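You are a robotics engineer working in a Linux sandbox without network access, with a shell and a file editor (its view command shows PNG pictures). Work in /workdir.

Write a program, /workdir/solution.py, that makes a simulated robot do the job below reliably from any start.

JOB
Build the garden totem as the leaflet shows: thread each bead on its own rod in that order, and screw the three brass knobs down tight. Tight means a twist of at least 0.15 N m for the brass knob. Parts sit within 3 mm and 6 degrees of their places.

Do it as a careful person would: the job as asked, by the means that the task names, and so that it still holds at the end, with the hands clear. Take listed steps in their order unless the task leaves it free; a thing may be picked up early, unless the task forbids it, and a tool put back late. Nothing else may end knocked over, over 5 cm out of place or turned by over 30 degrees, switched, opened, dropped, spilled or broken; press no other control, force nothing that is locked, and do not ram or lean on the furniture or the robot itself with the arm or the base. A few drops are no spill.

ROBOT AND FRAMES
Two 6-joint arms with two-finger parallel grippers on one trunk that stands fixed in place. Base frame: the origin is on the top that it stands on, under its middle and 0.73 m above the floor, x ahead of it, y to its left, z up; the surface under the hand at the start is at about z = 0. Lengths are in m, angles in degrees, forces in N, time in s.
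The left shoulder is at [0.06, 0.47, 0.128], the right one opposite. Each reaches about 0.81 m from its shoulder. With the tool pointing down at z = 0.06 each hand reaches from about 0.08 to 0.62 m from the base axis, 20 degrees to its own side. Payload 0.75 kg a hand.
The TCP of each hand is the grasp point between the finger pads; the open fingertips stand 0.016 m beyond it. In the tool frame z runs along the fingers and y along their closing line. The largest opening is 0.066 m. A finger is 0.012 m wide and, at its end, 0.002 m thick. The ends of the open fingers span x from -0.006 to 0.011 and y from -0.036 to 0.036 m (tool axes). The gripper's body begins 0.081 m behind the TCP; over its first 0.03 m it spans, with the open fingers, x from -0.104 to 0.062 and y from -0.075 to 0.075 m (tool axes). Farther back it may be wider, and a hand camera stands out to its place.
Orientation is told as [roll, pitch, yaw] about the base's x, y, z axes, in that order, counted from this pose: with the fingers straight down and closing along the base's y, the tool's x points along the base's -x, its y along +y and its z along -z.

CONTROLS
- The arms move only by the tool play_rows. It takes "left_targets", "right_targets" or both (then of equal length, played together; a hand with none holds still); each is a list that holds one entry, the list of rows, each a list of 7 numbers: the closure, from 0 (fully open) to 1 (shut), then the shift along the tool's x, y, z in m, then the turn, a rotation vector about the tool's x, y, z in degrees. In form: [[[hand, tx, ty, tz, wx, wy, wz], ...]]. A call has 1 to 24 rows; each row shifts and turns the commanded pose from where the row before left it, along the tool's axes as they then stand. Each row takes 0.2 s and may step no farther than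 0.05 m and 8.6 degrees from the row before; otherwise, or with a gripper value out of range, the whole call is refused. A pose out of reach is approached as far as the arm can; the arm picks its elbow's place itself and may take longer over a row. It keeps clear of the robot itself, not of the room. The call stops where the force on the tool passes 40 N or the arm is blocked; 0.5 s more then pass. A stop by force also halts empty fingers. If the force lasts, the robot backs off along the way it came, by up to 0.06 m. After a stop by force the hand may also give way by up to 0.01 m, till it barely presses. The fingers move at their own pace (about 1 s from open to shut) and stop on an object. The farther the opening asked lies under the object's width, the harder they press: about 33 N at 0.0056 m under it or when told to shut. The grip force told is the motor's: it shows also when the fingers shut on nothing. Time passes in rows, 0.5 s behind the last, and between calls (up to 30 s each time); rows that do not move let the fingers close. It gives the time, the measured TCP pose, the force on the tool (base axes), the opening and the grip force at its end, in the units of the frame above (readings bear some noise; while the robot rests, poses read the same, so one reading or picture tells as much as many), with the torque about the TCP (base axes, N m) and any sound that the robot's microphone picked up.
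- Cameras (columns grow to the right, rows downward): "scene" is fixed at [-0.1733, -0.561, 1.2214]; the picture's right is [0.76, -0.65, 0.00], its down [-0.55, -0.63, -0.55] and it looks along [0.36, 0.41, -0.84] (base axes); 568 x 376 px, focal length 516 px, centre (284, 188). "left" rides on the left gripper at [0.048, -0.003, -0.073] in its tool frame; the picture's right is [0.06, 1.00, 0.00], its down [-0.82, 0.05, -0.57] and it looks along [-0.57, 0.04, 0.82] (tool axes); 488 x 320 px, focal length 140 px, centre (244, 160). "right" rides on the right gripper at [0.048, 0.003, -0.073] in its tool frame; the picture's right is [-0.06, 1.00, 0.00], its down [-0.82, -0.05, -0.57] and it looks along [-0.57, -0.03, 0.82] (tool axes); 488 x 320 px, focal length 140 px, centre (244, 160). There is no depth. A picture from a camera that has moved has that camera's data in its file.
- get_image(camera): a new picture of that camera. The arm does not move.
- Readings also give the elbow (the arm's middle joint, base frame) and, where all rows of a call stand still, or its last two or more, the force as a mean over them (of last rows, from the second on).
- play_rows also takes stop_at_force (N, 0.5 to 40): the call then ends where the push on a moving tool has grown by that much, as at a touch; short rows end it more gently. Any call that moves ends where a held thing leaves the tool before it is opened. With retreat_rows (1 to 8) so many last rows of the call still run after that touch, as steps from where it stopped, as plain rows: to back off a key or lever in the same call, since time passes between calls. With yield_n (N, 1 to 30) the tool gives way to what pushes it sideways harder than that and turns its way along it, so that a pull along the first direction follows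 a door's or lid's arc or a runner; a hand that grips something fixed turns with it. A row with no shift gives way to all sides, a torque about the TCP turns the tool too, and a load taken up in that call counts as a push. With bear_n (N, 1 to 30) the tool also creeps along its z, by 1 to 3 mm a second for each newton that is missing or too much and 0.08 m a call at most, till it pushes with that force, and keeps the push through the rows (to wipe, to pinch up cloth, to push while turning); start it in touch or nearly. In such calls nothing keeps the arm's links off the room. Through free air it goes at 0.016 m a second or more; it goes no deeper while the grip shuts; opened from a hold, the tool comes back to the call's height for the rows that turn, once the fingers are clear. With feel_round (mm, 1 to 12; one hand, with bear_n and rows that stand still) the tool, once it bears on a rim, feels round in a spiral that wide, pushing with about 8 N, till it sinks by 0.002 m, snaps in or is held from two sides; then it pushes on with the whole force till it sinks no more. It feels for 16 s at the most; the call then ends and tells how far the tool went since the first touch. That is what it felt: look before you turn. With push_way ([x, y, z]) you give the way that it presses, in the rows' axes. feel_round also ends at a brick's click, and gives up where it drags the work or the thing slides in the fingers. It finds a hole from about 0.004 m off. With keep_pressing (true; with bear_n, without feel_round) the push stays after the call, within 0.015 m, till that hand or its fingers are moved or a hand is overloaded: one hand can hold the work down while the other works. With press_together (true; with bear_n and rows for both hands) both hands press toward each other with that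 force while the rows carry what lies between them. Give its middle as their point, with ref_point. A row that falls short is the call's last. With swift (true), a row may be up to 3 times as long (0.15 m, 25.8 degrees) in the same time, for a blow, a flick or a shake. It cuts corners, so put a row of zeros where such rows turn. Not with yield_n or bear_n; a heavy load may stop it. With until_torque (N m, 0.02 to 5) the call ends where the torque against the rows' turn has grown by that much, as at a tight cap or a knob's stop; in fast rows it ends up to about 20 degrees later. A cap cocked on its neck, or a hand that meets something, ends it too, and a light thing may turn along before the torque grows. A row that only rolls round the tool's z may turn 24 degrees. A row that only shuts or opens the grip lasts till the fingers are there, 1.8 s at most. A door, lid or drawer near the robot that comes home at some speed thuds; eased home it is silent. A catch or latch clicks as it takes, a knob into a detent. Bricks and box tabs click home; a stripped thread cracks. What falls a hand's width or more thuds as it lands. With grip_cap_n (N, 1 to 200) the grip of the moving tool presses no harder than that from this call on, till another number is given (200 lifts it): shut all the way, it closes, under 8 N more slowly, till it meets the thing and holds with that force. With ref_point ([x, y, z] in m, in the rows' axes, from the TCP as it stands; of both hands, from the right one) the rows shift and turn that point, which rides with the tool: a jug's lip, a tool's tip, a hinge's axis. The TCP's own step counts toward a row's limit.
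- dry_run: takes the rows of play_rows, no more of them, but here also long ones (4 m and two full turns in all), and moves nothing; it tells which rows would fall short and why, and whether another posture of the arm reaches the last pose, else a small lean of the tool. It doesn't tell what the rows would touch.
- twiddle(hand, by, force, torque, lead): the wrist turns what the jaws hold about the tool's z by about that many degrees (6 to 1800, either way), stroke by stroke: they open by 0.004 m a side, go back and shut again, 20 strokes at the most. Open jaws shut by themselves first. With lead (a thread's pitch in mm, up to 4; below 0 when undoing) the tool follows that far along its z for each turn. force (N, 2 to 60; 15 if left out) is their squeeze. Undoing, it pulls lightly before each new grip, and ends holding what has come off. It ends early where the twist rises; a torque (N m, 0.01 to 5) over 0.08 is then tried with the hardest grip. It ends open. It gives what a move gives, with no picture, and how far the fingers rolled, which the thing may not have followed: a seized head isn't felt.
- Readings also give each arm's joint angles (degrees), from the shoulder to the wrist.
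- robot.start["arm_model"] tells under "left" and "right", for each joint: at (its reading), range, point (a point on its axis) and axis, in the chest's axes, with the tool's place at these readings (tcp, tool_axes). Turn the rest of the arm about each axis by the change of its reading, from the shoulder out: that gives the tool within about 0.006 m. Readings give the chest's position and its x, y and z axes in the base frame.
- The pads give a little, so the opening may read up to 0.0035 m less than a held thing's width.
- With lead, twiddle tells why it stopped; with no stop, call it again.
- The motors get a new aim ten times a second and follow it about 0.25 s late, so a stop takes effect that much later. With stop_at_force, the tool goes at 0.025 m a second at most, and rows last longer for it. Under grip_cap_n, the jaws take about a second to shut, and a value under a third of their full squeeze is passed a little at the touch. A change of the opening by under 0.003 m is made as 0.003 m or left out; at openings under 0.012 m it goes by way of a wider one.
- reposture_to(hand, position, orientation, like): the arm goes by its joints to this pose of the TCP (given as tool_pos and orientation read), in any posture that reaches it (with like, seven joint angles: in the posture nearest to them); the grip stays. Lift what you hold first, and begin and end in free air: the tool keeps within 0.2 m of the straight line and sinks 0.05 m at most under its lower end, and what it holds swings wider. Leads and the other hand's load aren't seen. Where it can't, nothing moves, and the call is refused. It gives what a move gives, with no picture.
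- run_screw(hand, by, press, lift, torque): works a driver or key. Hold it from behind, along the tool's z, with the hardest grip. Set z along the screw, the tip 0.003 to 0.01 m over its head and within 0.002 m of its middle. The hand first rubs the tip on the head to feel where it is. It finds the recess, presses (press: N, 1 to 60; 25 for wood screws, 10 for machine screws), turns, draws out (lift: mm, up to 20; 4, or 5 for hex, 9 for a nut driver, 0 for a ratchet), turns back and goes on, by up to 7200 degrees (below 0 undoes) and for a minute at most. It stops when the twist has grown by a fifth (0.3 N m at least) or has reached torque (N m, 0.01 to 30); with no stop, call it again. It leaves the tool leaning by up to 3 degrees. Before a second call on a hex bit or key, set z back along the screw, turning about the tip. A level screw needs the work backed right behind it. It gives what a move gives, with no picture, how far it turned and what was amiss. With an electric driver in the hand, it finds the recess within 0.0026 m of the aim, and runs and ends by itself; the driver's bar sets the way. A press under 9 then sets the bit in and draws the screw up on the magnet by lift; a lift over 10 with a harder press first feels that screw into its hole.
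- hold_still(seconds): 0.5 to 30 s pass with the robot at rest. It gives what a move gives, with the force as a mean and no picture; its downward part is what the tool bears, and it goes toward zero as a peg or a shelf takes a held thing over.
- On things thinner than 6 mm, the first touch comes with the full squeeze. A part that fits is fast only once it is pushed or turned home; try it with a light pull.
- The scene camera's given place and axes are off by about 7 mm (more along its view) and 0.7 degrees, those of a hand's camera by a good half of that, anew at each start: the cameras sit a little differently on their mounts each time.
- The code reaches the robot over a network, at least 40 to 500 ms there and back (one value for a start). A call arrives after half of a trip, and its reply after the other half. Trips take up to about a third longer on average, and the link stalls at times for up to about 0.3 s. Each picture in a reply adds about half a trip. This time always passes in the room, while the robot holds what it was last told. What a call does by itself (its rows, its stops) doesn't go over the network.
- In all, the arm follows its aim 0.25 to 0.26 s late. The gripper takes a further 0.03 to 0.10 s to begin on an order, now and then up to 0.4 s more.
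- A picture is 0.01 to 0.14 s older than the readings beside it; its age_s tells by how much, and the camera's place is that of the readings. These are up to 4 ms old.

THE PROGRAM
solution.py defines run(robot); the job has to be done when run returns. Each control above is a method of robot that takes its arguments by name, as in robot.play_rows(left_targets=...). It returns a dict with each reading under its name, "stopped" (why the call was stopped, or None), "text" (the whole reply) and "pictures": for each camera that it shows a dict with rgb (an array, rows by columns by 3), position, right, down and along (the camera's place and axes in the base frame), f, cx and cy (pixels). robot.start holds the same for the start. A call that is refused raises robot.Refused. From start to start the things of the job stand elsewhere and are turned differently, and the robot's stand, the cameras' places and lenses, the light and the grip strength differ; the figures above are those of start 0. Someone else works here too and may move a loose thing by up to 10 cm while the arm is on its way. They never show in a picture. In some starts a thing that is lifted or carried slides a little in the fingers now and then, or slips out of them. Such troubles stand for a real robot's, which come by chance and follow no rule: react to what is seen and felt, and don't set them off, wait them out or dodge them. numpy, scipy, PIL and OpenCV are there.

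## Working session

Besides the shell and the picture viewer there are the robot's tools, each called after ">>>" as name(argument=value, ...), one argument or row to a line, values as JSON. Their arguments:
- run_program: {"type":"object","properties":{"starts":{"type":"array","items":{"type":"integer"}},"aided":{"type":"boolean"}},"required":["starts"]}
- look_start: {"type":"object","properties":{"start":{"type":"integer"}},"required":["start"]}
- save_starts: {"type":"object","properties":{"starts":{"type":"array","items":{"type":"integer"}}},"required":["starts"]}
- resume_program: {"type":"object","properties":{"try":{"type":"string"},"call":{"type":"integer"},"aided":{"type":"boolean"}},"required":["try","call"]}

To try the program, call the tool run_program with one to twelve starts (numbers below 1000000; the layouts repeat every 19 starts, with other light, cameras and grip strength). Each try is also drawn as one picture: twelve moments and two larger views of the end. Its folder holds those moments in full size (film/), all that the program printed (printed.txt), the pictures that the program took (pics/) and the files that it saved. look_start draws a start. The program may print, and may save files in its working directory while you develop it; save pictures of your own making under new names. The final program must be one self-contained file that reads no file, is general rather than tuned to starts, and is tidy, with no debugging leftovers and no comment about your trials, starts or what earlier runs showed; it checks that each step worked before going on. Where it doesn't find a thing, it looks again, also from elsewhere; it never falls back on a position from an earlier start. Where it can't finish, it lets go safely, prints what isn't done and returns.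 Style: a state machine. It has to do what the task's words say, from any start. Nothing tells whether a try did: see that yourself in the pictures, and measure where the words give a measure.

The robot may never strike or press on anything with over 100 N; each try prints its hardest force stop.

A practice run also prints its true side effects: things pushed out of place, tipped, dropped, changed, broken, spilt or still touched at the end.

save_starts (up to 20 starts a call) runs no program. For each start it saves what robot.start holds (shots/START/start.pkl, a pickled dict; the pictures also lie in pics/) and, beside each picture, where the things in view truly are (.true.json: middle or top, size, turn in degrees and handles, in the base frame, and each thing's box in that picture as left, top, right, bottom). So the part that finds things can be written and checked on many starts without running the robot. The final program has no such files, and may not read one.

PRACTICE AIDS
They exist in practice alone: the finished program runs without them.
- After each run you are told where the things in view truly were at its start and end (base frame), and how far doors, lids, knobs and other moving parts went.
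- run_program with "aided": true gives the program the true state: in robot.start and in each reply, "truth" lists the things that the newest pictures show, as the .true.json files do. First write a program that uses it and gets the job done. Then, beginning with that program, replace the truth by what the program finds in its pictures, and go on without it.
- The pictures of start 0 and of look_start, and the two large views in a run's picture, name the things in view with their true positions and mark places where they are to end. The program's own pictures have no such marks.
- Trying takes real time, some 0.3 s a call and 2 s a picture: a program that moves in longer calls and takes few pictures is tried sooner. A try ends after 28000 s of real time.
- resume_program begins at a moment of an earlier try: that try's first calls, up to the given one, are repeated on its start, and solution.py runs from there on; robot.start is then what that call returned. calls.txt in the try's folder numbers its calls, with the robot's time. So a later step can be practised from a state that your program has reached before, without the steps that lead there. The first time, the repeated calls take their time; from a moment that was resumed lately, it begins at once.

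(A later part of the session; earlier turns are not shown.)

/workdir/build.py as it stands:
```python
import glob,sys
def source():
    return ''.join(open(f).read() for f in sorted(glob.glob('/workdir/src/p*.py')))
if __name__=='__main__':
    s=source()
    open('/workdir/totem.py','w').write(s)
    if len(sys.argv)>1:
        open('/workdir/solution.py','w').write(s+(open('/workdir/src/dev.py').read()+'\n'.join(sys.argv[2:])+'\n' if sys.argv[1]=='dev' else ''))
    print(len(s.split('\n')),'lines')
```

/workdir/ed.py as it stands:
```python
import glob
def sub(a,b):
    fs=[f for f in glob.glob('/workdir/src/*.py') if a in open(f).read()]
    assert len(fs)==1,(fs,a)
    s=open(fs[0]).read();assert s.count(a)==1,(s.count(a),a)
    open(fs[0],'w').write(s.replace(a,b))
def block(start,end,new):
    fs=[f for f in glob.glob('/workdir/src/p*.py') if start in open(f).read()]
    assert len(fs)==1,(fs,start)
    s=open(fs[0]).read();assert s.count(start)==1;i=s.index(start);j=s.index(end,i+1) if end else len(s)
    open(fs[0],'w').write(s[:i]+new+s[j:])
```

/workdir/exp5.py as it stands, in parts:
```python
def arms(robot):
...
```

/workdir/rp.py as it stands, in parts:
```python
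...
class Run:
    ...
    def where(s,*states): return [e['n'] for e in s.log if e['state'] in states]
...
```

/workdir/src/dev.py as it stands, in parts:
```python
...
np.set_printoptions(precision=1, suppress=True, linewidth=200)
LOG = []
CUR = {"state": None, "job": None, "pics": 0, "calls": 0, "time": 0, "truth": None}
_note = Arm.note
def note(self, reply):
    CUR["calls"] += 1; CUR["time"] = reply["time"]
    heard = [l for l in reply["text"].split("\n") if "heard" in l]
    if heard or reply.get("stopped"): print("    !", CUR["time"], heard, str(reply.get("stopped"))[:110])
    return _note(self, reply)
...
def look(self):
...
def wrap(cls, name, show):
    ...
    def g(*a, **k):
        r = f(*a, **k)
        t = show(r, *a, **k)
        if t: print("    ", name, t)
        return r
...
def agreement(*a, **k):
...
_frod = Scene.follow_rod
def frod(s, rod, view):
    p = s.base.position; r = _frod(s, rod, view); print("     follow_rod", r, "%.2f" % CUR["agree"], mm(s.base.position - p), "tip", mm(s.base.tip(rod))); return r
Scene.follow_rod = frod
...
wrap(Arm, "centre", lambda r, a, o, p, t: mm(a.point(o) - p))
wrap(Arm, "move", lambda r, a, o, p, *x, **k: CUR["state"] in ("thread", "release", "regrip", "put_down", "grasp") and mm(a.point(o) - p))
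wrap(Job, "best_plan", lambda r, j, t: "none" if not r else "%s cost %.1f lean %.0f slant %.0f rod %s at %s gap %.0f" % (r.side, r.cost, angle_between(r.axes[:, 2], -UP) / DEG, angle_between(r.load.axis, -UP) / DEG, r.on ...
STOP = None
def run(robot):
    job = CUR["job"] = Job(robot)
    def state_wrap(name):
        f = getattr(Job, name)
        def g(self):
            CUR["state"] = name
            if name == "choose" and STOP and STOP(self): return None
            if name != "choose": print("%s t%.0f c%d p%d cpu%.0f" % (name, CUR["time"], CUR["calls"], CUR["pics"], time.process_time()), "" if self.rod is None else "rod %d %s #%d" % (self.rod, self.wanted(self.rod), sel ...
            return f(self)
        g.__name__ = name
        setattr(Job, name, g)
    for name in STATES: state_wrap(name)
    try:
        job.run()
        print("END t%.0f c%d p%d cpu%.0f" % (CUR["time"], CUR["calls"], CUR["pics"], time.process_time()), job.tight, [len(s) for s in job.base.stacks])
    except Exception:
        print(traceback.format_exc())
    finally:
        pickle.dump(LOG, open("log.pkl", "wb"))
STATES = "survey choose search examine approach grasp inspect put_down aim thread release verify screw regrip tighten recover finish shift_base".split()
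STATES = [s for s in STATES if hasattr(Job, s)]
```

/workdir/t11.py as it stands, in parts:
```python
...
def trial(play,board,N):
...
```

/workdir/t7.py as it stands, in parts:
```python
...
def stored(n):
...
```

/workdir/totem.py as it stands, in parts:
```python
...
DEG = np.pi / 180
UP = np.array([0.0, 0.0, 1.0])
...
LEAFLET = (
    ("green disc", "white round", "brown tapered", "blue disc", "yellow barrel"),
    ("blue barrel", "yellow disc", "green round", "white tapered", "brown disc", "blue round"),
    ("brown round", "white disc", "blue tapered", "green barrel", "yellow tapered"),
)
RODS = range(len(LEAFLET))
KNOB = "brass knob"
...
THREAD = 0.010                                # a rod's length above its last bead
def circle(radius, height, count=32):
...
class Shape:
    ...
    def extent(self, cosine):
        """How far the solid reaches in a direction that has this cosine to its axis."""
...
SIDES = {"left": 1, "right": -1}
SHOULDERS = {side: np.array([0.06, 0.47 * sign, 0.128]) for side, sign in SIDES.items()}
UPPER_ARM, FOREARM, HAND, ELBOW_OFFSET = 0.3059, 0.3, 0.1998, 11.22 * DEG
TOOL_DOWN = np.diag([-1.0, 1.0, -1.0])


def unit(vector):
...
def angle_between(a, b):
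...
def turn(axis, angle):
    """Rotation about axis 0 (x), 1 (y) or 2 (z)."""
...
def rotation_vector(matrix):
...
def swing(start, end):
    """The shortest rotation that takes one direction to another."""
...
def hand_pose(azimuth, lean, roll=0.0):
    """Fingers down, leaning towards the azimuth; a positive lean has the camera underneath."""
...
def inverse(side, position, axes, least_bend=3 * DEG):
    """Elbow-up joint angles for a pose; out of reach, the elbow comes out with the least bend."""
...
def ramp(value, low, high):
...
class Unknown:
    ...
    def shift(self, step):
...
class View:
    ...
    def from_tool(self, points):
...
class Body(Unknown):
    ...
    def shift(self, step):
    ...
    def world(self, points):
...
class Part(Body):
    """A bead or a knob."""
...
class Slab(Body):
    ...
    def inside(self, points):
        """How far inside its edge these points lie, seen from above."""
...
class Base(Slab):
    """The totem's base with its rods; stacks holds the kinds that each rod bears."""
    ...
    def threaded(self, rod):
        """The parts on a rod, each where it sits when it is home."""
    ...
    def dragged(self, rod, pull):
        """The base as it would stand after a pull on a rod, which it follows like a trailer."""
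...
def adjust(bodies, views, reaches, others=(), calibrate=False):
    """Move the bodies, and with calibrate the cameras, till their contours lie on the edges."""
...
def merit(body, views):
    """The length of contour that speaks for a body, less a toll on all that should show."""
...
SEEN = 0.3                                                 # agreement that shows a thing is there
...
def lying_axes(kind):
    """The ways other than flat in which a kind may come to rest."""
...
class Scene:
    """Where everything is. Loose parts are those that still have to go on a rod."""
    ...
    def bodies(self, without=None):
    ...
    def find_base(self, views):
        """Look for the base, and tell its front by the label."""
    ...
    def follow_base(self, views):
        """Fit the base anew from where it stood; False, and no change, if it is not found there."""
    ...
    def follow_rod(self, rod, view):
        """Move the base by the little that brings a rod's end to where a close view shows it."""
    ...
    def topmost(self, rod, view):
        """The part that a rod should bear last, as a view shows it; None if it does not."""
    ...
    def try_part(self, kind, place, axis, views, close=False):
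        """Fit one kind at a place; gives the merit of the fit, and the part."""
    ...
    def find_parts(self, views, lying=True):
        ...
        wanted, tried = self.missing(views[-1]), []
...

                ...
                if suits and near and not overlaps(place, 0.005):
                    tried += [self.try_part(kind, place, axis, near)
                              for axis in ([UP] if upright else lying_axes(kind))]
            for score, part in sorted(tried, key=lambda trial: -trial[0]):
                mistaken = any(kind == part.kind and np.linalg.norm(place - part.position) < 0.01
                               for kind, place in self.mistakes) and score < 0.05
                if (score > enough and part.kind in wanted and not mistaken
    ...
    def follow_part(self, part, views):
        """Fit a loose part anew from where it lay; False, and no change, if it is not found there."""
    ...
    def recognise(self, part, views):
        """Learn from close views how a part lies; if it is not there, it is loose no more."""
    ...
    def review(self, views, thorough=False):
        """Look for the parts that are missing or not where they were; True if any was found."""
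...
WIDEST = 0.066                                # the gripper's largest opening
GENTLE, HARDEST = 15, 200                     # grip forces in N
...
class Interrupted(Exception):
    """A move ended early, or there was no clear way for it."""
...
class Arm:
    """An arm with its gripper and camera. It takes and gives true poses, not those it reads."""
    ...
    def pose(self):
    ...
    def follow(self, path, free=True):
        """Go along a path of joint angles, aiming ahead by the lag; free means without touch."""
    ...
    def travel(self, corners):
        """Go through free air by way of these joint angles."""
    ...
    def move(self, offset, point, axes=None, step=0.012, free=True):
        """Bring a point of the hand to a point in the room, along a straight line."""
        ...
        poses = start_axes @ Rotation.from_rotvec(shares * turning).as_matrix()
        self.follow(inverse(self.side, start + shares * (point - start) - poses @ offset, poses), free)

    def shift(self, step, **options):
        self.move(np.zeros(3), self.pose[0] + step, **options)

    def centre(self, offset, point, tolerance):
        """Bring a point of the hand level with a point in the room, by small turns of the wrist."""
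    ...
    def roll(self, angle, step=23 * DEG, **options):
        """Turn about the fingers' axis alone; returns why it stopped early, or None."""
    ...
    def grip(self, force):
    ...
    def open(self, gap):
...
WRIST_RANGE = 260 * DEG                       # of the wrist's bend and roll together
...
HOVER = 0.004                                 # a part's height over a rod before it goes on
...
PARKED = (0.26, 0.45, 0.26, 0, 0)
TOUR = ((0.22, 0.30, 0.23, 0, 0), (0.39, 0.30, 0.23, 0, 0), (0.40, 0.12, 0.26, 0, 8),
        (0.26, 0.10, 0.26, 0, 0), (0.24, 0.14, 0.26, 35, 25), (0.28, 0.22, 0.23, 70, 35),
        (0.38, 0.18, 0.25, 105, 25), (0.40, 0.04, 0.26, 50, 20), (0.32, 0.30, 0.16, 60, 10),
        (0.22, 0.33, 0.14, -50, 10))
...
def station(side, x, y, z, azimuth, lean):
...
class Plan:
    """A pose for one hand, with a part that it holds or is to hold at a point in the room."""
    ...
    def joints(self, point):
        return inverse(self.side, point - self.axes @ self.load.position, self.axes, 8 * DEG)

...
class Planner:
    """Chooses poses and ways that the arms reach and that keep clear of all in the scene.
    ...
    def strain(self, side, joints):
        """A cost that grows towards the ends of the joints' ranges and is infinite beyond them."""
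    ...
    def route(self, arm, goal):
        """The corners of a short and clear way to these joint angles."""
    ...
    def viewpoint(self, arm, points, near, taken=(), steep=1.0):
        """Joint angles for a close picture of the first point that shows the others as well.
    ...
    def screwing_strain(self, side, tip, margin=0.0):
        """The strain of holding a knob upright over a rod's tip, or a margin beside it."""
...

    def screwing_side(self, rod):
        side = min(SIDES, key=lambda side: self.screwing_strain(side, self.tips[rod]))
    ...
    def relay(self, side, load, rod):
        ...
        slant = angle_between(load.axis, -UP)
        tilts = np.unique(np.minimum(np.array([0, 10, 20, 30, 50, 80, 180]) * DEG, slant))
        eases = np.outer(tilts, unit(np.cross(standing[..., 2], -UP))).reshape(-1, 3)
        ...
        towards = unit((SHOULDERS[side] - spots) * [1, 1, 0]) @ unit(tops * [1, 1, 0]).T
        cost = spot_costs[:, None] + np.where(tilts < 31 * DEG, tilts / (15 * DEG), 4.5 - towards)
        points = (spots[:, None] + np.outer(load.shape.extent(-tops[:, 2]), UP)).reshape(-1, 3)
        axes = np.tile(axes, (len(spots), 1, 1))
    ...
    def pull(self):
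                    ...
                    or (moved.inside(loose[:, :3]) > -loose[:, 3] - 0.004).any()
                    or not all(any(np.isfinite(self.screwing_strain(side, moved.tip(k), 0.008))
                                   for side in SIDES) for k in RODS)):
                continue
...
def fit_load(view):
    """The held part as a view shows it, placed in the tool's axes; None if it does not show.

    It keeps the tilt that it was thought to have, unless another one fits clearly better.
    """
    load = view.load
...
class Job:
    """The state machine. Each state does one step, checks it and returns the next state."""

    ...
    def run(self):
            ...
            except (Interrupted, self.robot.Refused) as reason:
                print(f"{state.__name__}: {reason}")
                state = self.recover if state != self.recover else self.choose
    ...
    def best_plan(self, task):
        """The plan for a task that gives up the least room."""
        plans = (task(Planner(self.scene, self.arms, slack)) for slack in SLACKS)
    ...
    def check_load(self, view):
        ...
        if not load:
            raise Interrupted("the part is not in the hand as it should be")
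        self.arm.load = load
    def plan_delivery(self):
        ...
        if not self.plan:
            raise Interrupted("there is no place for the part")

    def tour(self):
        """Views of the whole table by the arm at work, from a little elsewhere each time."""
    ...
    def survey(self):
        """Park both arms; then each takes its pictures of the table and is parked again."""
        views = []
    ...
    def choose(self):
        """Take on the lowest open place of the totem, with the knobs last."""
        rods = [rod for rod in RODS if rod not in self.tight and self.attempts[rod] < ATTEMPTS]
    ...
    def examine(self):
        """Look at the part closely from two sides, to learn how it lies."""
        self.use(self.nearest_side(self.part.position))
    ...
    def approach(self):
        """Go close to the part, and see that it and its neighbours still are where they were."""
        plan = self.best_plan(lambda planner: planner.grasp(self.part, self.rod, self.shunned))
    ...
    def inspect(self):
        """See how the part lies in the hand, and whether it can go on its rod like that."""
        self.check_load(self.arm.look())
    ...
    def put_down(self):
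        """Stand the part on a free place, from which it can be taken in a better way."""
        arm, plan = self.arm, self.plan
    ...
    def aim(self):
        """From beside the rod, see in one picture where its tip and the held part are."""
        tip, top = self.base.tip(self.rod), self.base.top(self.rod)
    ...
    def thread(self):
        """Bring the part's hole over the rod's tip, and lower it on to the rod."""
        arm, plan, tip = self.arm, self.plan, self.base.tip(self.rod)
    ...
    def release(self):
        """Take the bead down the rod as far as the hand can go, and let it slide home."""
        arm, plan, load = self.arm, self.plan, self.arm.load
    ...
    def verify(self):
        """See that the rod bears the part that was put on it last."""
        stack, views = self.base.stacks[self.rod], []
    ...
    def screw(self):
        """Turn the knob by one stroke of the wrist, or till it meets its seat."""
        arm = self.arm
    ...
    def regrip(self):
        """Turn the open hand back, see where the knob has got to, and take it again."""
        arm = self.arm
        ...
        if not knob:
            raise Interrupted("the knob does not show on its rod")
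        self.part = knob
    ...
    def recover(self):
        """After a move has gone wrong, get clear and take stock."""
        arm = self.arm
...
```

```bash
cd /workdir && cp -r src src_old2 && cat > e1.py <<'E'
from ed import *
sub('''        self.follow(inverse(self.side, start + shares * (point - start) - poses @ offset, poses), free)
''','''        positions = start + shares * (point - start) - poses @ offset
        self.follow(inverse(self.side, positions, poses, LEAST_BEND), free)
''')
sub('''TOOL_DOWN = np.diag([-1.0, 1.0, -1.0])
''','''TOOL_DOWN = np.diag([-1.0, 1.0, -1.0])
LEAST_BEND = 8 * DEG                          # a straighter elbow does not follow its aims
''')
sub("return inverse(self.side, point - self.axes @ self.load.position, self.axes, 8 * DEG)","return inverse(self.side, point - self.axes @ self.load.position, self.axes, LEAST_BEND)")
sub('''        tilts = np.unique(np.minimum(np.array([0, 10, 20, 30, 50, 80, 180]) * DEG, slant))''',
    '''        tilts = np.unique(np.minimum(np.array([0, 10, 20, 30, 75, 90, 100]) * DEG, slant))''')
sub('''        cost = spot_costs[:, None] + np.where(tilts < 31 * DEG, tilts / (15 * DEG), 4.5 - towards)
''','''        cost = spot_costs[:, None] + np.where(tilts < 40 * DEG, tilts / (15 * DEG), 4.5 - towards)
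''')
sub('''                    tried += [self.try_part(kind, place, axis, near)
                              for axis in ([UP] if upright else lying_axes(kind))]
            for score, part in sorted(tried, key=lambda trial: -trial[0]):
''','''                    tried += [self.try_part(kind, place, axis, near)
                              for axis in ([UP] if upright else lying_axes(kind))]
            tried.sort(key=lambda trial: -trial[0] * (1 - 0.2 * ramp(trial[1].tilt, 0.3, 0.8)))
            for score, part in tried:
''')
E
python e1.py
cat > src/p6_job.py <<'E'


# ---------------------------------------------------------------------------------------------
# The job
# ---------------------------------------------------------------------------------------------

ATTEMPTS = 16                                 # at one place on a rod, before that rod is left
SLACKS = (0.0, 0.002, 0.004)
KNOB_GRIP = np.array([0, 0, 0.008])           # a knob's middle in the hand that turns it
KNOB_OPENING = 0.034
STROKES = 14                                  # twice what a knob's thread takes
SEATING_TWIST, TIGHT_TWIST = 0.1, 0.2         # in N m as read, with the wrist's own friction


def fit_load(view):
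    """The held part as a view shows it, placed in the tool's axes; None if it does not show.

    It keeps the tilt that it was thought to have, unless another one fits clearly better.
    """
    load = view.load

    def fit(tilt, freedom):
        axis = view.tool_axes @ turn(1, tilt * DEG) @ load.axis
        part = Part(load.kind, view.from_tool(load.position), axis, [0.004, 0.0005, 0.004, 0, 0, 0])
        part.held, part.frame = True, view.tool_axes
        adjust([part], [view], (12, 6))
        part.spread[3:] = freedom / 3, freedom, freedom / 3
        adjust([part], [view], (5, 3, 2))
        return merit(part, [view]), part

    kept, part = fit(0, 0.0)
    tilts = range(0, 180 if load.shape.symmetric else 360, 30)
    best, other = max((fit(tilt, 15 * DEG) for tilt in tilts), key=lambda trial: trial[0])
    if best > 1.2 * kept + 0.003 and angle_between(other.axis, part.axis) > 5 * DEG:
        part = other
    axis = part.axis @ view.tool_axes
    axis = -axis if load.shape.symmetric and axis[2] > 0 else axis
    position = (part.position - view.tool_position) @ view.tool_axes
    return Part(load.kind, position, axis) if agreement(part, [view]) > SEEN / 2 else None


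class Job:
    """The state machine. Each state does one step, checks it and returns the next state."""

    def __init__(self, robot):
        self.robot = robot
        self.arms = {side: Arm(robot, side) for side in SIDES}
        self.arm = self.arms["left"]          # the arm at work; the other one is parked
        self.scene = self.rod = self.part = self.plan = None
        self.attempts, self.tight = Counter(), set()
        self.unproved = set()                 # rods whose topmost part has yet to be seen on them
        self.shunned, self.aimed = [], []     # grasps and views already tried for the present part
        self.tours = self.pulls = self.strokes = 0
        self.resisted = False                 # whether the knob's last stroke ended against a twist

    def run(self):
        state = self.survey
        while state:
            try:
                state = state()
            except (Interrupted, self.robot.Refused) as reason:
                print(f"{state.__name__}: {reason}")
                after = {self.recover: self.choose, self.finish: self.report}
                state = after.get(state, self.recover)

    # ---- helpers ----------------------------------------------------------------------------

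    @property
    def base(self):
        return self.scene.base

    @property
    def planner(self):
        return Planner(self.scene, self.arms)

    def best_plan(self, task):
        """The plan for a task that gives up the least room."""
        plans = (task(Planner(self.scene, self.arms, slack)) for slack in SLACKS)
        return next(filter(None, plans), Plan(np.inf))

    def wanted(self, rod):
        return (*LEAFLET[rod], KNOB, KNOB)[len(self.base.stacks[rod])]

    def go(self, joints):
        self.arm.travel(self.planner.route(self.arm, joints))

    def use(self, side):
        if side != self.arm.side:
            self.go(station(self.arm.side, *PARKED))
            self.arm = self.arms[side]

    def look_at(self, points, near=None, **wishes):
        near = self.arm.joints if near is None else near
        self.go(self.planner.viewpoint(self.arm, np.array(points), near, **wishes))
        return self.arm.look()

    def nearest_side(self, point):
        return min(SIDES, key=lambda side: np.linalg.norm(point - SHOULDERS[side]))

    def holds(self):
        load = self.arm.load
        return load and abs(self.arm.gap - 2 * load.shape.extent(load.axis[1])) < 0.006

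    def check_load(self, view):
        load = self.holds() and fit_load(view)
        if not load:
            raise Interrupted("the part is not in the hand as it should be")
        self.arm.load = load

    def plan_delivery(self):
        """Plan to put the held part on its rod, or on the board if that keeps going wrong."""
        attempts = self.attempts[self.rod]
        task = Planner.relay if attempts >= ATTEMPTS or len(self.aimed) >= 3 else Planner.delivery
        self.plan = self.best_plan(lambda planner: task(planner, self.arm.side, self.arm.load, self.rod))
        if not self.plan:
            raise Interrupted("there is no place for the part")

    def stations(self):
        """Joint angles for views of the whole table, from a little elsewhere in each new tour."""
        change = np.r_[0.03 * turn(2, 2.4 * self.tours)[:2, 0], 0.01, 15 * np.sin(self.tours), 0]
        return [station(self.arm.side, *pose + change * (self.tours > 0)) for pose in TOUR]

    def place(self, kind):
        self.base.stacks[self.rod].append(kind)
        self.unproved.add(self.rod)

    # ---- finding ----------------------------------------------------------------------------

    def survey(self):
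        """Park both arms; then each takes its pictures of the table and is parked again."""
        views = []
        for side, arm in self.arms.items():
            position, axes = arm.pose
            raised = (position + 0.15 * (SHOULDERS[side] - position)) * [1, 1, 0] + 0.27 * UP
            arm.travel([inverse(side, raised, axes, LEAST_BEND), station(side, *PARKED)])
        for side, self.arm in self.arms.items():
            for joints in self.stations():
                self.arm.travel([joints])
                views.append(self.arm.look())
            self.arm.travel([station(side, *PARKED)])
        scene = Scene(views)
        if agreement(scene.base, views, scene.bodies()) < SEEN / 2:
            raise Interrupted("the base does not show")
        self.scene = scene
        return self.choose

    def choose(self):
        """Take on the lowest open place of the totem, with the knobs last."""
        if not self.scene:
            self.tours += 1
            return self.survey if self.tours < 3 else self.report
        if self.arm.load:
            self.attempts[self.rod] += 1
            return self.inspect if self.attempts[self.rod] < ATTEMPTS + 4 else self.finish
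        rods = [rod for rod in RODS if rod not in self.tight and self.attempts[rod] < ATTEMPTS]
        if not rods:
            return self.finish
        if self.pulls < 4 and not all(map(self.planner.screwing_side, rods)):
            return self.shift_base
        self.rod = min(rods, key=lambda rod: (rod not in self.unproved, self.wanted(rod) == KNOB,
                                              len(self.base.stacks[rod]) + self.attempts[rod] // 4))
        self.attempts[self.rod] += 1
        if self.rod in self.unproved:
            return self.verify
        parts = [part for part in self.scene.loose if part.kind == self.wanted(self.rod)]
        if not parts:
            return self.search
        if len(parts) > 1:
            parts.sort(key=lambda part: self.planner.grasp(part, self.rod, self.shunned).cost)
        self.part = parts[0]
        plain = self.part.kind != KNOB and self.part.tilt < 2 * DEG and self.attempts[self.rod] == 1
        return self.approach if plain else self.examine

    def search(self):
        """Look all over the table for the base and for the part that is wanted."""
        views, kind = [], self.wanted(self.rod)
        self.tours += 1
        for side in sorted(SIDES, key=lambda side: side != self.arm.side):
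            self.use(side)
            for joints in self.stations():
                room = self.planner.room(side, joints[None], self.arm.gap, self.arm.load).min()
                if room > 0.01 and np.isfinite(self.planner.strain(side, joints)):
                    self.go(joints)
                    views.append(self.arm.look())
            if not self.scene.follow_base(views):
                self.scene.find_base(views)
            self.scene.review(views, thorough=True)
            if self.arm.load or self.unproved or any(part.kind == kind for part in self.scene.loose):
                return self.choose
        self.place(kind)
        return self.verify

    def examine(self):
        """Look at the part closely from two sides, to learn how it lies."""
        self.use(self.nearest_side(self.part.position))
        self.arm.open(WIDEST)
        views = []
        for _ in range(2):
            views.append(self.look_at([self.part.position], taken=views, steep=0.3))
        if not self.scene.recognise(self.part, views):
            self.scene.review(views, thorough=True)
            return self.choose
        self.scene.review(views)
        return self.approach if self.part in self.scene.loose else self.choose

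    def shift_base(self):
        """Draw the base by a rod to where an upright hand can screw on every knob."""
        self.pulls += 1
        plan, rod, pull = self.planner.pull()
        self.use(plan.side)
        arm, before = self.arm, self.base.top(rod)
        self.go(plan.joints(plan.point + plan.way_out))
        arm.open(plan.gap)
        if not self.scene.follow_base([arm.look()]):
            return self.search
        point = plan.point + self.base.top(rod) - before
        arm.move(plan.load.position, point, plan.axes, step=0.008, free=False)
        arm.grip(GENTLE)
        arm.shift(pull, step=0.004, free=False)
        self.scene.base = self.base.dragged(rod, (arm.point(plan.load.position) - point) * [1, 1, 0])
        arm.open(plan.gap)
        arm.shift(plan.way_out, free=False)
        views = []
        for _ in range(2):
            views.append(self.look_at([self.base.position, *self.base.world(Base.POINTS[::8])],
                                      taken=views))
        if not (self.scene.follow_base(views) and self.scene.follow_base(views)):
            self.scene.find_base(views)
        return self.choose

    # ---- taking -----------------------------------------------------------------------------

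    def approach(self):
        """Go close to the part, and see that it and its neighbours still are where they were."""
        plan = self.best_plan(lambda planner: planner.grasp(self.part, self.rod, self.shunned))
        if not plan:
            raise Interrupted("there is no way to grasp the part")
        self.use(plan.side)
        self.go(plan.joints(plan.point + plan.way_out))
        self.arm.open(plan.gap)
        view = self.arm.look()
        found = self.scene.follow_part(self.part, [view])
        if self.scene.review([view]) or not found:
            return self.choose
        if np.linalg.norm(self.part.position - plan.point) > 0.007:
            return self.choose
        self.plan, plan.point = plan, self.part.position
        return self.grasp

    def grasp(self):
        arm, plan, part = self.arm, self.plan, self.part
        self.shunned.append(plan)
        self.aimed = []
        arm.move(plan.load.position, plan.point, plan.axes, step=0.008, free=False)
        arm.centre(plan.load.position, plan.point, 0.0007 if part.kind == KNOB else 0.0015)
        arm.grip(GENTLE)
        position, axes = arm.pose
        arm.load = Part(part.kind, (part.position - position) @ axes * [1, 0, 1],
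                        part.axis @ axes * np.sign(part.axis @ axes @ plan.load.axis))
        if self.holds():
            self.scene.loose.remove(part)
        else:
            arm.open(plan.gap)
        arm.shift(plan.way_out, free=False)
        return self.inspect if arm.load else self.choose

    def inspect(self):
        """See how the part lies in the hand, and whether it can go on its rod like that."""
        self.check_load(self.arm.look())
        self.plan_delivery()
        return self.aim if self.plan.on_rod else self.put_down

    def put_down(self):
        """Stand the part on a free place, from which it can be taken in a better way."""
        arm, plan = self.arm, self.plan
        self.go(plan.joints(plan.point + plan.way_out))
        view = arm.look()
        if self.scene.review([view]):
            return self.choose
        self.check_load(view)
        arm.move(arm.load.position, plan.point, plan.axes, step=0.006, free=False)
        self.scene.loose.append(Part(arm.load.kind, plan.point, plan.axes @ arm.load.axis))
        arm.open(plan.gap)
        arm.shift(plan.way_out, free=False)
        return self.choose

    # ---- threading --------------------------------------------------------------------------

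    def above_rod(self):
        return self.plan.joints(self.base.tip(self.rod) + (0.016 + self.arm.load.shape.half) * UP)

    def aim(self):
        """From beside the rod, see in one picture where its tip and the held part are."""
        tip, top = self.base.tip(self.rod), self.base.top(self.rod)
        view = self.look_at([tip, (tip + top) / 2, top, *self.base.world(Base.POINTS[::16])],
                            self.above_rod(), taken=self.aimed)
        self.check_load(view)
        if not (self.scene.follow_base([view]) and self.scene.follow_rod(self.rod, view)):
            self.aimed.append(view)
            return self.search if len(self.aimed) > 1 else self.choose
        if np.linalg.norm(self.base.tip(self.rod) - tip) > 0.01:
            return self.choose
        self.plan_delivery()
        self.aimed.append(view)
        return self.thread if self.plan.on_rod else self.put_down

    def thread(self):
        """Bring the part's hole over the rod's tip, and lower it on to the rod."""
        arm, plan, load, tip = self.arm, self.plan, self.arm.load, self.base.tip(self.rod)
        mouth, depth = load.position - load.shape.half * load.axis, 0.004 if load.kind == KNOB else 0.012
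        self.go(self.above_rod())
        arm.move(mouth, tip + HOVER * UP, plan.axes, step=0.004)
        arm.centre(mouth, tip, 0.0007)
        arm.move(mouth, tip - depth * UP, plan.axes, step=0.003, free=False)
        if arm.point(mouth)[2] > tip[2] - depth + 0.006:
            raise Interrupted("the part does not go on the rod")
        self.place(load.kind)
        self.strokes = 0
        return self.screw if load.kind == KNOB else self.release

    def release(self):
        """Take the bead down the rod as far as the hand can go, and let it slide home."""
        arm, plan, load = self.arm, self.plan, self.arm.load
        arm.move(load.position, plan.point, plan.axes, step=0.008, free=False)
        arm.open(plan.gap)
        clear = self.base.tip(self.rod) + (0.012 + load.shape.half) * UP
        arm.move(load.position, clear, free=False)
        return self.verify

    def verify(self):
        """See that the rod bears the part that was put on it last."""
        stack, views = self.base.stacks[self.rod], []
        if stack[-1] == KNOB:
            self.use(self.planner.screwing_side(self.rod) or self.arm.side)
        while len(views) < 3:
            place = self.base.threaded(self.rod)[-1]
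            points = place.world(circle(place.shape.radius, 0, 6))
            views.append(self.look_at([place.position, *points], taken=views, steep=0.0))
            based = self.scene.follow_base(views[-1:])
            part = self.scene.topmost(self.rod, views[-1])
            if part and stack[-1] == KNOB:
                self.arm.open(KNOB_OPENING)
                self.go(inverse(self.arm.side, part.position + 0.025 * UP,
                                hand_pose(-SIDES[self.arm.side], 0), LEAST_BEND))
                self.strokes = 0
                return self.regrip
            if part and abs(part.position[2] - place.position[2]) < 0.006:
                self.unproved.remove(self.rod)
                self.attempts[self.rod], self.shunned = 0, []
                return self.choose
        if not based and self.attempts[self.rod] % 2:
            return self.search
        stack.pop()
        self.unproved.remove(self.rod)
        self.scene.review(views, thorough=True)
        return self.choose

    # ---- screwing ---------------------------------------------------------------------------

    def roll_limit(self):
        return min(150 * DEG, WRIST_RANGE - 4 * DEG - self.arm.reading[4])

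    def let_go_of_knob(self):
        self.arm.open(KNOB_OPENING)
        self.arm.shift(0.01 * UP, step=0.004)

    def screw(self):
        """Turn the knob by one stroke of the wrist, or till it meets its seat."""
        self.strokes += 1
        stroke = self.roll_limit() - self.arm.reading[5]
        self.resisted = bool(self.arm.roll(stroke, until_torque=SEATING_TWIST))
        self.let_go_of_knob()
        return self.regrip if self.strokes < STROKES else self.choose

    def regrip(self):
        """Turn the open hand back, see where the knob has got to, and take it again."""
        arm = self.arm
        arm.roll(-self.roll_limit() - arm.reading[5])
        knob = self.scene.topmost(self.rod, arm.look())
        if not knob:
            raise Interrupted("the knob does not show on its rod")
        astray = knob.position - self.base.threaded(self.rod)[-1].position
        self.base.position = self.base.position + astray * [1, 1, 0]
        axes = arm.pose[1]
        arm.move(KNOB_GRIP, knob.position, swing(axes[:, 2], -UP) @ axes, step=0.003)
        arm.centre(KNOB_GRIP, knob.position, 0.0007)
        arm.grip(HARDEST)
        if abs(arm.gap - 2 * knob.shape.radius) > 0.004:
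            raise Interrupted("the knob is not in the hand as it should be")
        return self.tighten if self.resisted and astray[2] < THREAD / 2 else self.screw

    def tighten(self):
        """Twist the seated knob as hard as the fingers can, and measure the twist that it bears."""
        arm, twists = self.arm, []
        for _ in range(5):
            arm.roll(4 * DEG)
            twists.append(arm.twist)
        self.strokes += 1
        if np.median(twists) < TIGHT_TWIST:
            return self.screw
        arm.open(KNOB_OPENING)
        self.tight.add(self.rod)
        self.unproved.remove(self.rod)
        self.shunned = []
        arm.shift(0.025 * UP)
        return self.choose

    # ---- ending -----------------------------------------------------------------------------

    def recover(self):
        """After a move has gone wrong, get clear and take stock."""
        arm, position = self.arm, self.arm.pose[0]
        if self.rod in self.unproved or not self.holds():
            arm.open(min(arm.gap + 0.009, WIDEST))
        clear = 0.09
        if self.scene and self.base.inside(position) > 0:
            clear = 0.035 + min(map(self.base.tip, RODS),
                                key=lambda tip: np.linalg.norm((tip - position)[:2]))[2]
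        arm.shift(max(clear - position[2], 0.005) * UP, free=False)
        return self.choose

    def finish(self):
        """Park the arm; a part that it still holds is set on the table below that place first."""
        arm = self.arm
        self.go(station(arm.side, *PARKED))
        if arm.load:
            down = (arm.pose[0][2] - 0.024) * UP
            arm.shift(-down, free=False)
            arm.open(WIDEST)
            arm.shift(down)
        return self.report

    def report(self):
        for rod in RODS:
            if rod not in self.tight:
                lack = self.wanted(rod) if self.scene else "beads"
                print(f"Not done: rod {rod + 1} from the left still needs its {lack}.")


def run(robot):
    Job(robot).run()
E
cat > e2.py <<'E'
from ed import *
sub('''LOG = []
''','''LOG = []
_print = print
TRACE = open("trace.txt", "w")
def trace_line(*a): _print(*a, file=TRACE, flush=True)
def print(*a):
    trace_line(*a); _print("t%.0f p%d" % (CUR["time"], CUR["pics"]), *a)
''')
s=open('src/dev.py').read()
s=s.replace('if heard or reply.get("stopped"): print("    !"','if heard or reply.get("stopped"): (trace_line if "torque grew" in str(reply.get("stopped")) else print)("    !"')
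s=s.replace('if t: print("    ", name, t)','if t: trace_line("    ", name, t)').replace('r = _frod(s, rod, view); print(','r = _frod(s, rod, view); trace_line(')
s=s.replace('if name != "choose": print(','if name != "choose": trace_line(')
s=s.replace('"put_down", "grasp")','"put_down", "grasp", "shift_base", "screw")')
s=s.replace('STOP = None\n','''wrap(Arm, "roll", lambda r, a, x, **k: CUR["state"] in ("screw", "tighten") and "%.0f -> %.0f twist %.2f gap %.1f" % (x / DEG, a.reading[5] / DEG, a.twist, a.gap * 1000))
STOP = None
''')
open('src/dev.py','w').write(s)
E
python e2.py; python build.py dev; python -c "import solution"; cat all7.out | tail -4
```

```text
1958 lines
15 21s gauge [-2.  5. 16.] sd [0.3 0.2 0.4] lf [43. -0.] 0.3 kn [30, 0, 91] (0.39, 'blue barrel')   
16 30s gauge [ 0. -3. -1.] sd [0.2 0.4 0.3] lf [46.  2.] -0.2 kn [151, 0, 0] (0.4, 'green barrel')   
17 31s gauge [ -4.  -3. -12.] sd [0.3 0.4 0.4] lf [ 47. -21.] -0.8 kn [0, 20, 45] (0.41, 'green barrel')   
18 20s gauge [-1.  1.  5.] sd [0.4 0.3 0.5] lf [46.  2.] -0.3 kn [0, 66, 149] (0.27, 'yellow barrel')   
```

```bash
cd /workdir && cat > e1.py <<'E'
from ed import *
sub('''np.array([0, 10, 20, 30, 75, 90, 100]) * DEG''','''np.array([0, 10, 20, 30, 75, 90, 100, 180]) * DEG''')
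sub('''        cost = spot_costs[:, None] + np.where(tilts < 40 * DEG, tilts / (15 * DEG), 4.5 - towards)
''','''        lying = 4.5 - towards + 5 * (abs(tilts - 85 * DEG) > 20 * DEG)
        cost = spot_costs[:, None] + np.where(tilts < 40 * DEG, tilts / (15 * DEG), lying)
''')
E
python e1.py; python build.py dev; cat > w2.py <<'E'
from t7 import *
import re
class FA:
    def __init__(s,view): s.side=view.calibration.side;s.calibration=view.calibration;s.joints=station(s.side,*PARKED);s.gap=0.066;s.load=None;s.v=view
    def last_view(s):
        v=copy(s.v);v.gap=s.gap;v.load=s.load;v.place();return v
def lean(R): return round(angle_between(R[:,2],-UP)/DEG)
def margin(P,r):
    return max([int(m*1000) for m in np.arange(0,0.06,0.003) if any(np.isfinite(P.screwing_strain(s,P.tips[r],m)) for s in SIDES)],default=-1)
if __name__=='__main__':
  for n in range(19):
    S,V,G=stored(n);arms={v.calibration.side:FA(v) for v in V};P=Planner(S,arms)
    o=''
    if not all(P.screwing_side(r) for r in RODS):
        plan,rod,pull=P.pull();o='PULL %s r%d %s l%d'%(plan.side,rod,pull[:2].round(3),lean(plan.axes));b=S.base.dragged(rod,pull)
        o+=' centre moves %s turn %.0f'%(((b.position-S.base.position)*1000).round(),rotation_vector(b.axes@S.base.axes.T)[2]/DEG)
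    print(n,(S.base.position[:2]*1000).round(),round(np.arctan2(S.base.axes[1,0],S.base.axes[0,0])/DEG),[(P.screwing_side(r),margin(P,r)) for r in RODS],o)
E
python w2.py
```

```text
1959 lines
0 [281.  23.] 125 [('right', 42), ('left', 36), ('left', 51)] 
1 [275.  19.] -87 [('left', 9), ('left', 33), ('left', 12)] 
2 [278.  -6.] -66 [('left', 15), ('right', 21), ('right', 24)] 
3 [311.  12.] 0 [('left', 57), ('left', 9), ('right', 57)] 
4 [278.  -7.] 126 [('right', 39), ('right', 21), ('left', 30)] 
5 [275.  22.] -95 [('left', 6), ('left', 39), ('left', 24)] 
6 [249.  19.] -160 [('right', 57), ('left', 45), ('left', 54)] 
7 [205.  23.] -80 [('left', 57), ('left', 15), (None, -1)] PULL left r0 [0.07 0.  ] l50 centre moves [69.  6.  2.] turn -4
8 [312.  68.] 1 [('left', 57), ('left', 57), ('right', 21)] 
9 [310.  14.] 0 [('left', 57), ('left', 12), ('right', 57)] 
10 [319.  15.] 0 [('left', 57), ('left', 9), ('right', 57)] 
11 [216.  21.] 132 [(None, -1), ('left', 24), ('left', 57)] PULL right r0 [ 0.014 -0.014] l35 centre moves [ 5. -6.  1.] turn 9
12 [309.  64.] 0 [('left', 57), ('left', 57), ('right', 27)] 
13 [257. -20.] 120 [('right', 15), ('right', 45), ('left', 21)] 
14 [309.  65.] 0 [('left', 57), ('left', 57), ('right', 24)] 
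15 [256. -37.] -123 [('right', 57), ('right', 57), ('right', 3)] 
16 [310.  12.] 0 [('left', 57), ('left', 9), ('right', 57)] 
17 [280.  88.] -78 [('left', 57), ('left', 57), ('left', 45)] 
18 [268.  16.] -164 [('right', 57), ('left', 33), ('left', 57)] 
```

```bash
cd /workdir && cat > e1.py <<'E'
from ed import *
sub('''    def screwing_side(self, rod):''','''    def reaches(self, base, margin):
        """Whether each rod of a base has an arm that can screw there, with a margin to spare."""
        return all(any(np.isfinite(self.screwing_strain(side, base.tip(rod), margin))
                       for side in SIDES) for rod in RODS)

    def screwing_side(self, rod):''')
sub('''                    or not all(any(np.isfinite(self.screwing_strain(side, moved.tip(k), 0.008))
                                   for side in SIDES) for k in RODS)):''','''                    or not self.reaches(moved, 0.014)):''')
sub('''        if self.pulls < 4 and not all(map(self.planner.screwing_side, rods)):
''','''        margin = 0.0 if any(self.base.stacks) else 0.007
        if self.pulls < 4 and not self.planner.reaches(self.base, margin):
''')
E
python e1.py; sed -i 's/if not all(P.screwing_side(r) for r in RODS):/if not P.reaches(S.base,0.012):/' w2.py; python build.py dev 'STOP=lambda j: CUR["pics"]>36'; python w2.py | grep PULL
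```

```text
1964 lines
1 [275.  19.] -87 [('left', 9), ('left', 33), ('left', 12)] PULL right r0 [0.005 0.009] l43 centre moves [5. 4. 2.] turn 4
3 [311.  12.] 0 [('left', 57), ('left', 9), ('right', 57)] PULL left r0 [0.007 0.007] l35 centre moves [3. 7. 1.] turn -3
5 [275.  22.] -95 [('left', 6), ('left', 39), ('left', 24)] PULL right r0 [0.005 0.019] l43 centre moves [5. 8. 3.] turn 8
7 [205.  23.] -80 [('left', 57), ('left', 15), (None, -1)] PULL left r0 [0.08 0.  ] l50 centre moves [79.  6.  2.] turn -5
10 [319.  15.] 0 [('left', 57), ('left', 9), ('right', 57)] PULL left r0 [0.007 0.007] l35 centre moves [3. 7. 1.] turn -3
11 [216.  21.] 132 [(None, -1), ('left', 24), ('left', 57)] PULL right r0 [ 0.021 -0.021] l35 centre moves [ 8. -9.  1.] turn 13
15 [256. -37.] -123 [('right', 57), ('right', 57), ('right', 3)] PULL left r0 [0.01 0.  ] l50 centre moves [ 8. -3.  2.] turn 2
16 [310.  12.] 0 [('left', 57), ('left', 9), ('right', 57)] PULL left r0 [0.007 0.007] l35 centre moves [3. 7. 1.] turn -3
```

>>> run_program(
  starts=[7,11],
  aided=true,
)

```text
start 7: the program ran to its end; ended at 117 s after 55 calls; force stops 0; side effects: totem base is still touched; picture: runs/024_start7/film.png
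truly, at the start (base frame, m): totem base middle [0.204, 0.024, 0.1], turned -170.0 degrees; disc bead middle [0.3, 0.349, 0.021], turned 90.0 degrees; round bead middle [0.242, -0.358, 0.026], turned 109.0 degrees; tapered bead middle [0.149, -0.247, 0.018], turned -171.0 degrees; disc bead middle [0.418, 0.38, 0.021], turned -131.0 degrees; barrel bead middle [0.18, 0.185, 0.025], turned 60.0 degrees; barrel bead middle [0.228, 0.244, 0.025], turned -18.0 degrees; disc bead middle [0.374, -0.138, 0.021], turned 124.0 degrees; round bead middle [0.37, -0.348, 0.026], turned -155.0 degrees; tapered bead middle [0.198, 0.356, 0.024], turned -79.0 degrees; disc bead middle [0.39, -0.279, 0.021], turned 89.0 degrees; round bead middle [0.282, -0.24, 0.026], turned 116.0 degrees; round bead middle [0.303, 0.242, 0.026], turned -177.0 degrees; disc bead middle [0.3, 0.185, 0.021], turned 90.0 degrees; tapered bead middle [0.251, -0.154, 0.024], turned 44.0 degrees; barrel bead middle [0.3, -0.319, 0.025], turned 90.0 degrees
truly, at the end (base frame, m): totem base middle [0.204, 0.024, 0.1], turned -170.0 degrees; disc bead middle [0.3, 0.349, 0.021], turned 90.0 degrees; round bead middle [0.242, -0.358, 0.026], turned 109.0 degrees; tapered bead middle [0.149, -0.247, 0.018], turned -171.0 degrees; barrel bead middle [0.18, 0.185, 0.025], turned 60.0 degrees; barrel bead middle [0.228, 0.244, 0.025], turned -18.0 degrees; disc bead middle [0.374, -0.138, 0.021], turned 124.0 degrees; round bead middle [0.37, -0.348, 0.026], turned -155.0 degrees; tapered bead middle [0.198, 0.356, 0.024], turned -79.0 degrees; disc bead middle [0.39, -0.279, 0.021], turned 89.0 degrees; round bead middle [0.282, -0.24, 0.026], turned 116.0 degrees; round bead middle [0.303, 0.242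, 0.026], turned -177.0 degrees; disc bead middle [0.3, 0.185, 0.021], turned 90.0 degrees; tapered bead middle [0.251, -0.154, 0.024], turned 44.0 degrees; barrel bead middle [0.3, -0.319, 0.025], turned 90.0 degrees; tapered bead middle [0.387, 0.233, 0.024], turned 11.0 degrees
t117 p21 Traceback (most recent call last):
  File "solution.py", line 2045, in run
    job.run()
    ~~~~~~~^^
  File "solution.py", line 1581, in run
    state = state()
  File "solution.py", line 2040, in g
    return f(self)
  File "solution.py", line 1741, in shift_base
    arm.shift(pull, step=0.004, free=False)
    ~~~~~~~~~^^^^^^^^^^^^^^^^^^^^^^^^^^^^^^
TypeError: Arm.shift() got multiple values for argument 'step'

start 11: the program ran to its end; ended at 124 s after 54 calls; force stops 0; side effects: totem base is still touched; picture: runs/024_start11/film.png
truly, at the start (base frame, m): totem base middle [0.217, 0.024, 0.101], turned 42.0 degrees; disc bead middle [0.3, 0.349, 0.021], turned 90.0 degrees; round bead middle [0.199, -0.393, 0.014], turned 164.0 degrees; tapered bead middle [0.134, -0.316, 0.012], turned 102.0 degrees; disc bead middle [0.407, 0.346, 0.021], turned -151.0 degrees; barrel bead middle [0.138, 0.262, 0.013], turned -42.0 degrees; barrel bead middle [0.21, 0.267, 0.025], turned 90.0 degrees; disc bead middle [0.419, -0.17, 0.021], turned -156.0 degrees; round bead middle [0.21, -0.155, 0.026], turned 90.0 degrees; tapered bead middle [0.207, 0.379, 0.024], turned -114.0 degrees; disc bead middle [0.365, -0.324, 0.021], turned 10.0 degrees; round bead middle [0.272, -0.304, 0.026], turned 73.0 degrees; round bead middle [0.281, 0.275, 0.026], turned 164.0 degrees; disc bead middle [0.259, 0.186, 0.021], turned -136.0 degrees; tapered bead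 middle [0.313, -0.234, 0.024], turned 148.0 degrees; barrel bead middle [0.477, -0.311, 0.015], turned -86.0 degrees
truly, at the end (base frame, m): totem base middle [0.217, 0.024, 0.101], turned 42.0 degrees; disc bead middle [0.3, 0.349, 0.021], turned 90.0 degrees; round bead middle [0.199, -0.393, 0.014], turned 164.0 degrees; tapered bead middle [0.134, -0.316, 0.012], turned 102.0 degrees; disc bead middle [0.407, 0.346, 0.021], turned -151.0 degrees; barrel bead middle [0.138, 0.262, 0.013], turned -42.0 degrees; barrel bead middle [0.21, 0.267, 0.025], turned 90.0 degrees; disc bead middle [0.419, -0.17, 0.021], turned -156.0 degrees; tapered bead middle [0.207, 0.379, 0.024], turned -114.0 degrees; disc bead middle [0.365, -0.324, 0.021], turned 10.0 degrees; round bead middle [0.272, -0.304, 0.026], turned 73.0 degrees; round bead middle [0.281, 0.275, 0.026], turned 164.0 degrees; disc bead middle [0.259, 0.186, 0.021], turned -136.0 degrees; barrel bead middle [0.477, -0.311, 0.015], turned -86.0 degrees; tapered bead middle [0.39, 0.185, 0.024], turned 90.0 degrees; brass knob middle [0.386, 0.116, 0.023], turned 180.0 degrees
t124 p21 Traceback (most recent call last):
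  File "solution.py", line 2045, in run
    job.run()
    ~~~~~~~^^
  File "solution.py", line 1581, in run
    state = state()
  File "solution.py", line 2040, in g
    return f(self)
  File "solution.py", line 1741, in shift_base
    arm.shift(pull, step=0.004, free=False)
    ~~~~~~~~~^^^^^^^^^^^^^^^^^^^^^^^^^^^^^^
TypeError: Arm.shift() got multiple values for argument 'step'
```

```bash
cd /workdir && cat > e1.py <<'E'
from ed import *
sub('''    def shift(self, step, **options):
        self.move(np.zeros(3), self.pose[0] + step, **options)''','''    def shift(self, way, **options):
        self.move(np.zeros(3), self.pose[0] + way, **options)''')
sub('''            if name == "choose" and STOP and STOP(self): return None
''','''            if name == "choose" and STOP and STOP(self): return None
            if self.scene: SNAP[CUR["calls"] - 2] = snapshot(self, name)
''')
sub('''    try:
        job.run()
''','''    try:
        if RESUME:
            d, name, cur = pickle.loads(zlib.decompress(base64.b64decode(RESUME)))
            d["robot"] = robot
            for a in d["arms"].values(): a.robot = robot
            job.__dict__.update(d); CUR.update(cur); job.arm.note(robot.start); CUR["calls"] -= 1
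            job.survey = getattr(job, name)
        job.run()
''')
sub('''        pickle.dump(LOG, open("log.pkl", "wb"))
''','''        pickle.dump(LOG, open("log.pkl", "wb")); pickle.dump(SNAP, open("snap.pkl", "wb"))
''')
sub('''STOP = None
''','''STOP = RESUME = None
SNAP = {}
import zlib, base64, types
def snapshot(job, name):
    d = dict(job.__dict__); d.pop("robot"); d.pop("survey", None); arms = {}
    for k, a in job.arms.items():
        arms[k] = b = copy(a); b.robot = None; b.picture = dict(a.picture, rgb=np.zeros(a.picture["rgb"].shape, np.uint8))
    d["arms"], d["arm"] = arms, arms[job.arm.side]
    d["aimed"] = [types.SimpleNamespace(position=v.position) for v in job.aimed]
    return name, zlib.compress(pickle.dumps((d, name, dict(pics=CUR["pics"], calls=CUR["calls"]))), 1)
''')
s=open('src/dev.py').read().replace('CUR["calls"], CUR["pics"], time.process_time()), "" if','CUR["calls"] - 2, CUR["pics"], time.process_time()), "" if');open('src/dev.py','w').write(s)
E
python e1.py; cat > resume.py <<'E'
import sys,pickle,base64,subprocess
run,call=sys.argv[1],int(sys.argv[2])
name,blob=pickle.load(open(f'/workdir/runs/{run}/snap.pkl','rb'))[call]
print('resume in',name)
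subprocess.run(['python','build.py','dev','RESUME=%r'%base64.b64encode(blob).decode(),*sys.argv[3:]])
E
python build.py dev 'STOP=lambda j: CUR["pics"]>30'; cat runs/024_start7/trace.txt | head; tail -5 runs/024_start7/calls.txt
```

```text
1964 lines
survey t0 c2 p0 cpu1 
shift_base t84 c50 p20 cpu17 
     follow_base True 0.53 [ 0.3 -0.2 -1.2] [ 0.1 -0.4 -0.3]
     move [-0.8 0.9 -0.9]
Traceback (most recent call last):
  File "solution.py", line 2045, in run
    job.run()
    ~~~~~~~^^
  File "solution.py", line 1581, in run
    state = state()
51 110.1 s play_rows
52 111.5 s play_rows
53 111.6 s get_image
54 115.3 s play_rows
55 117.2 s play_rows
```

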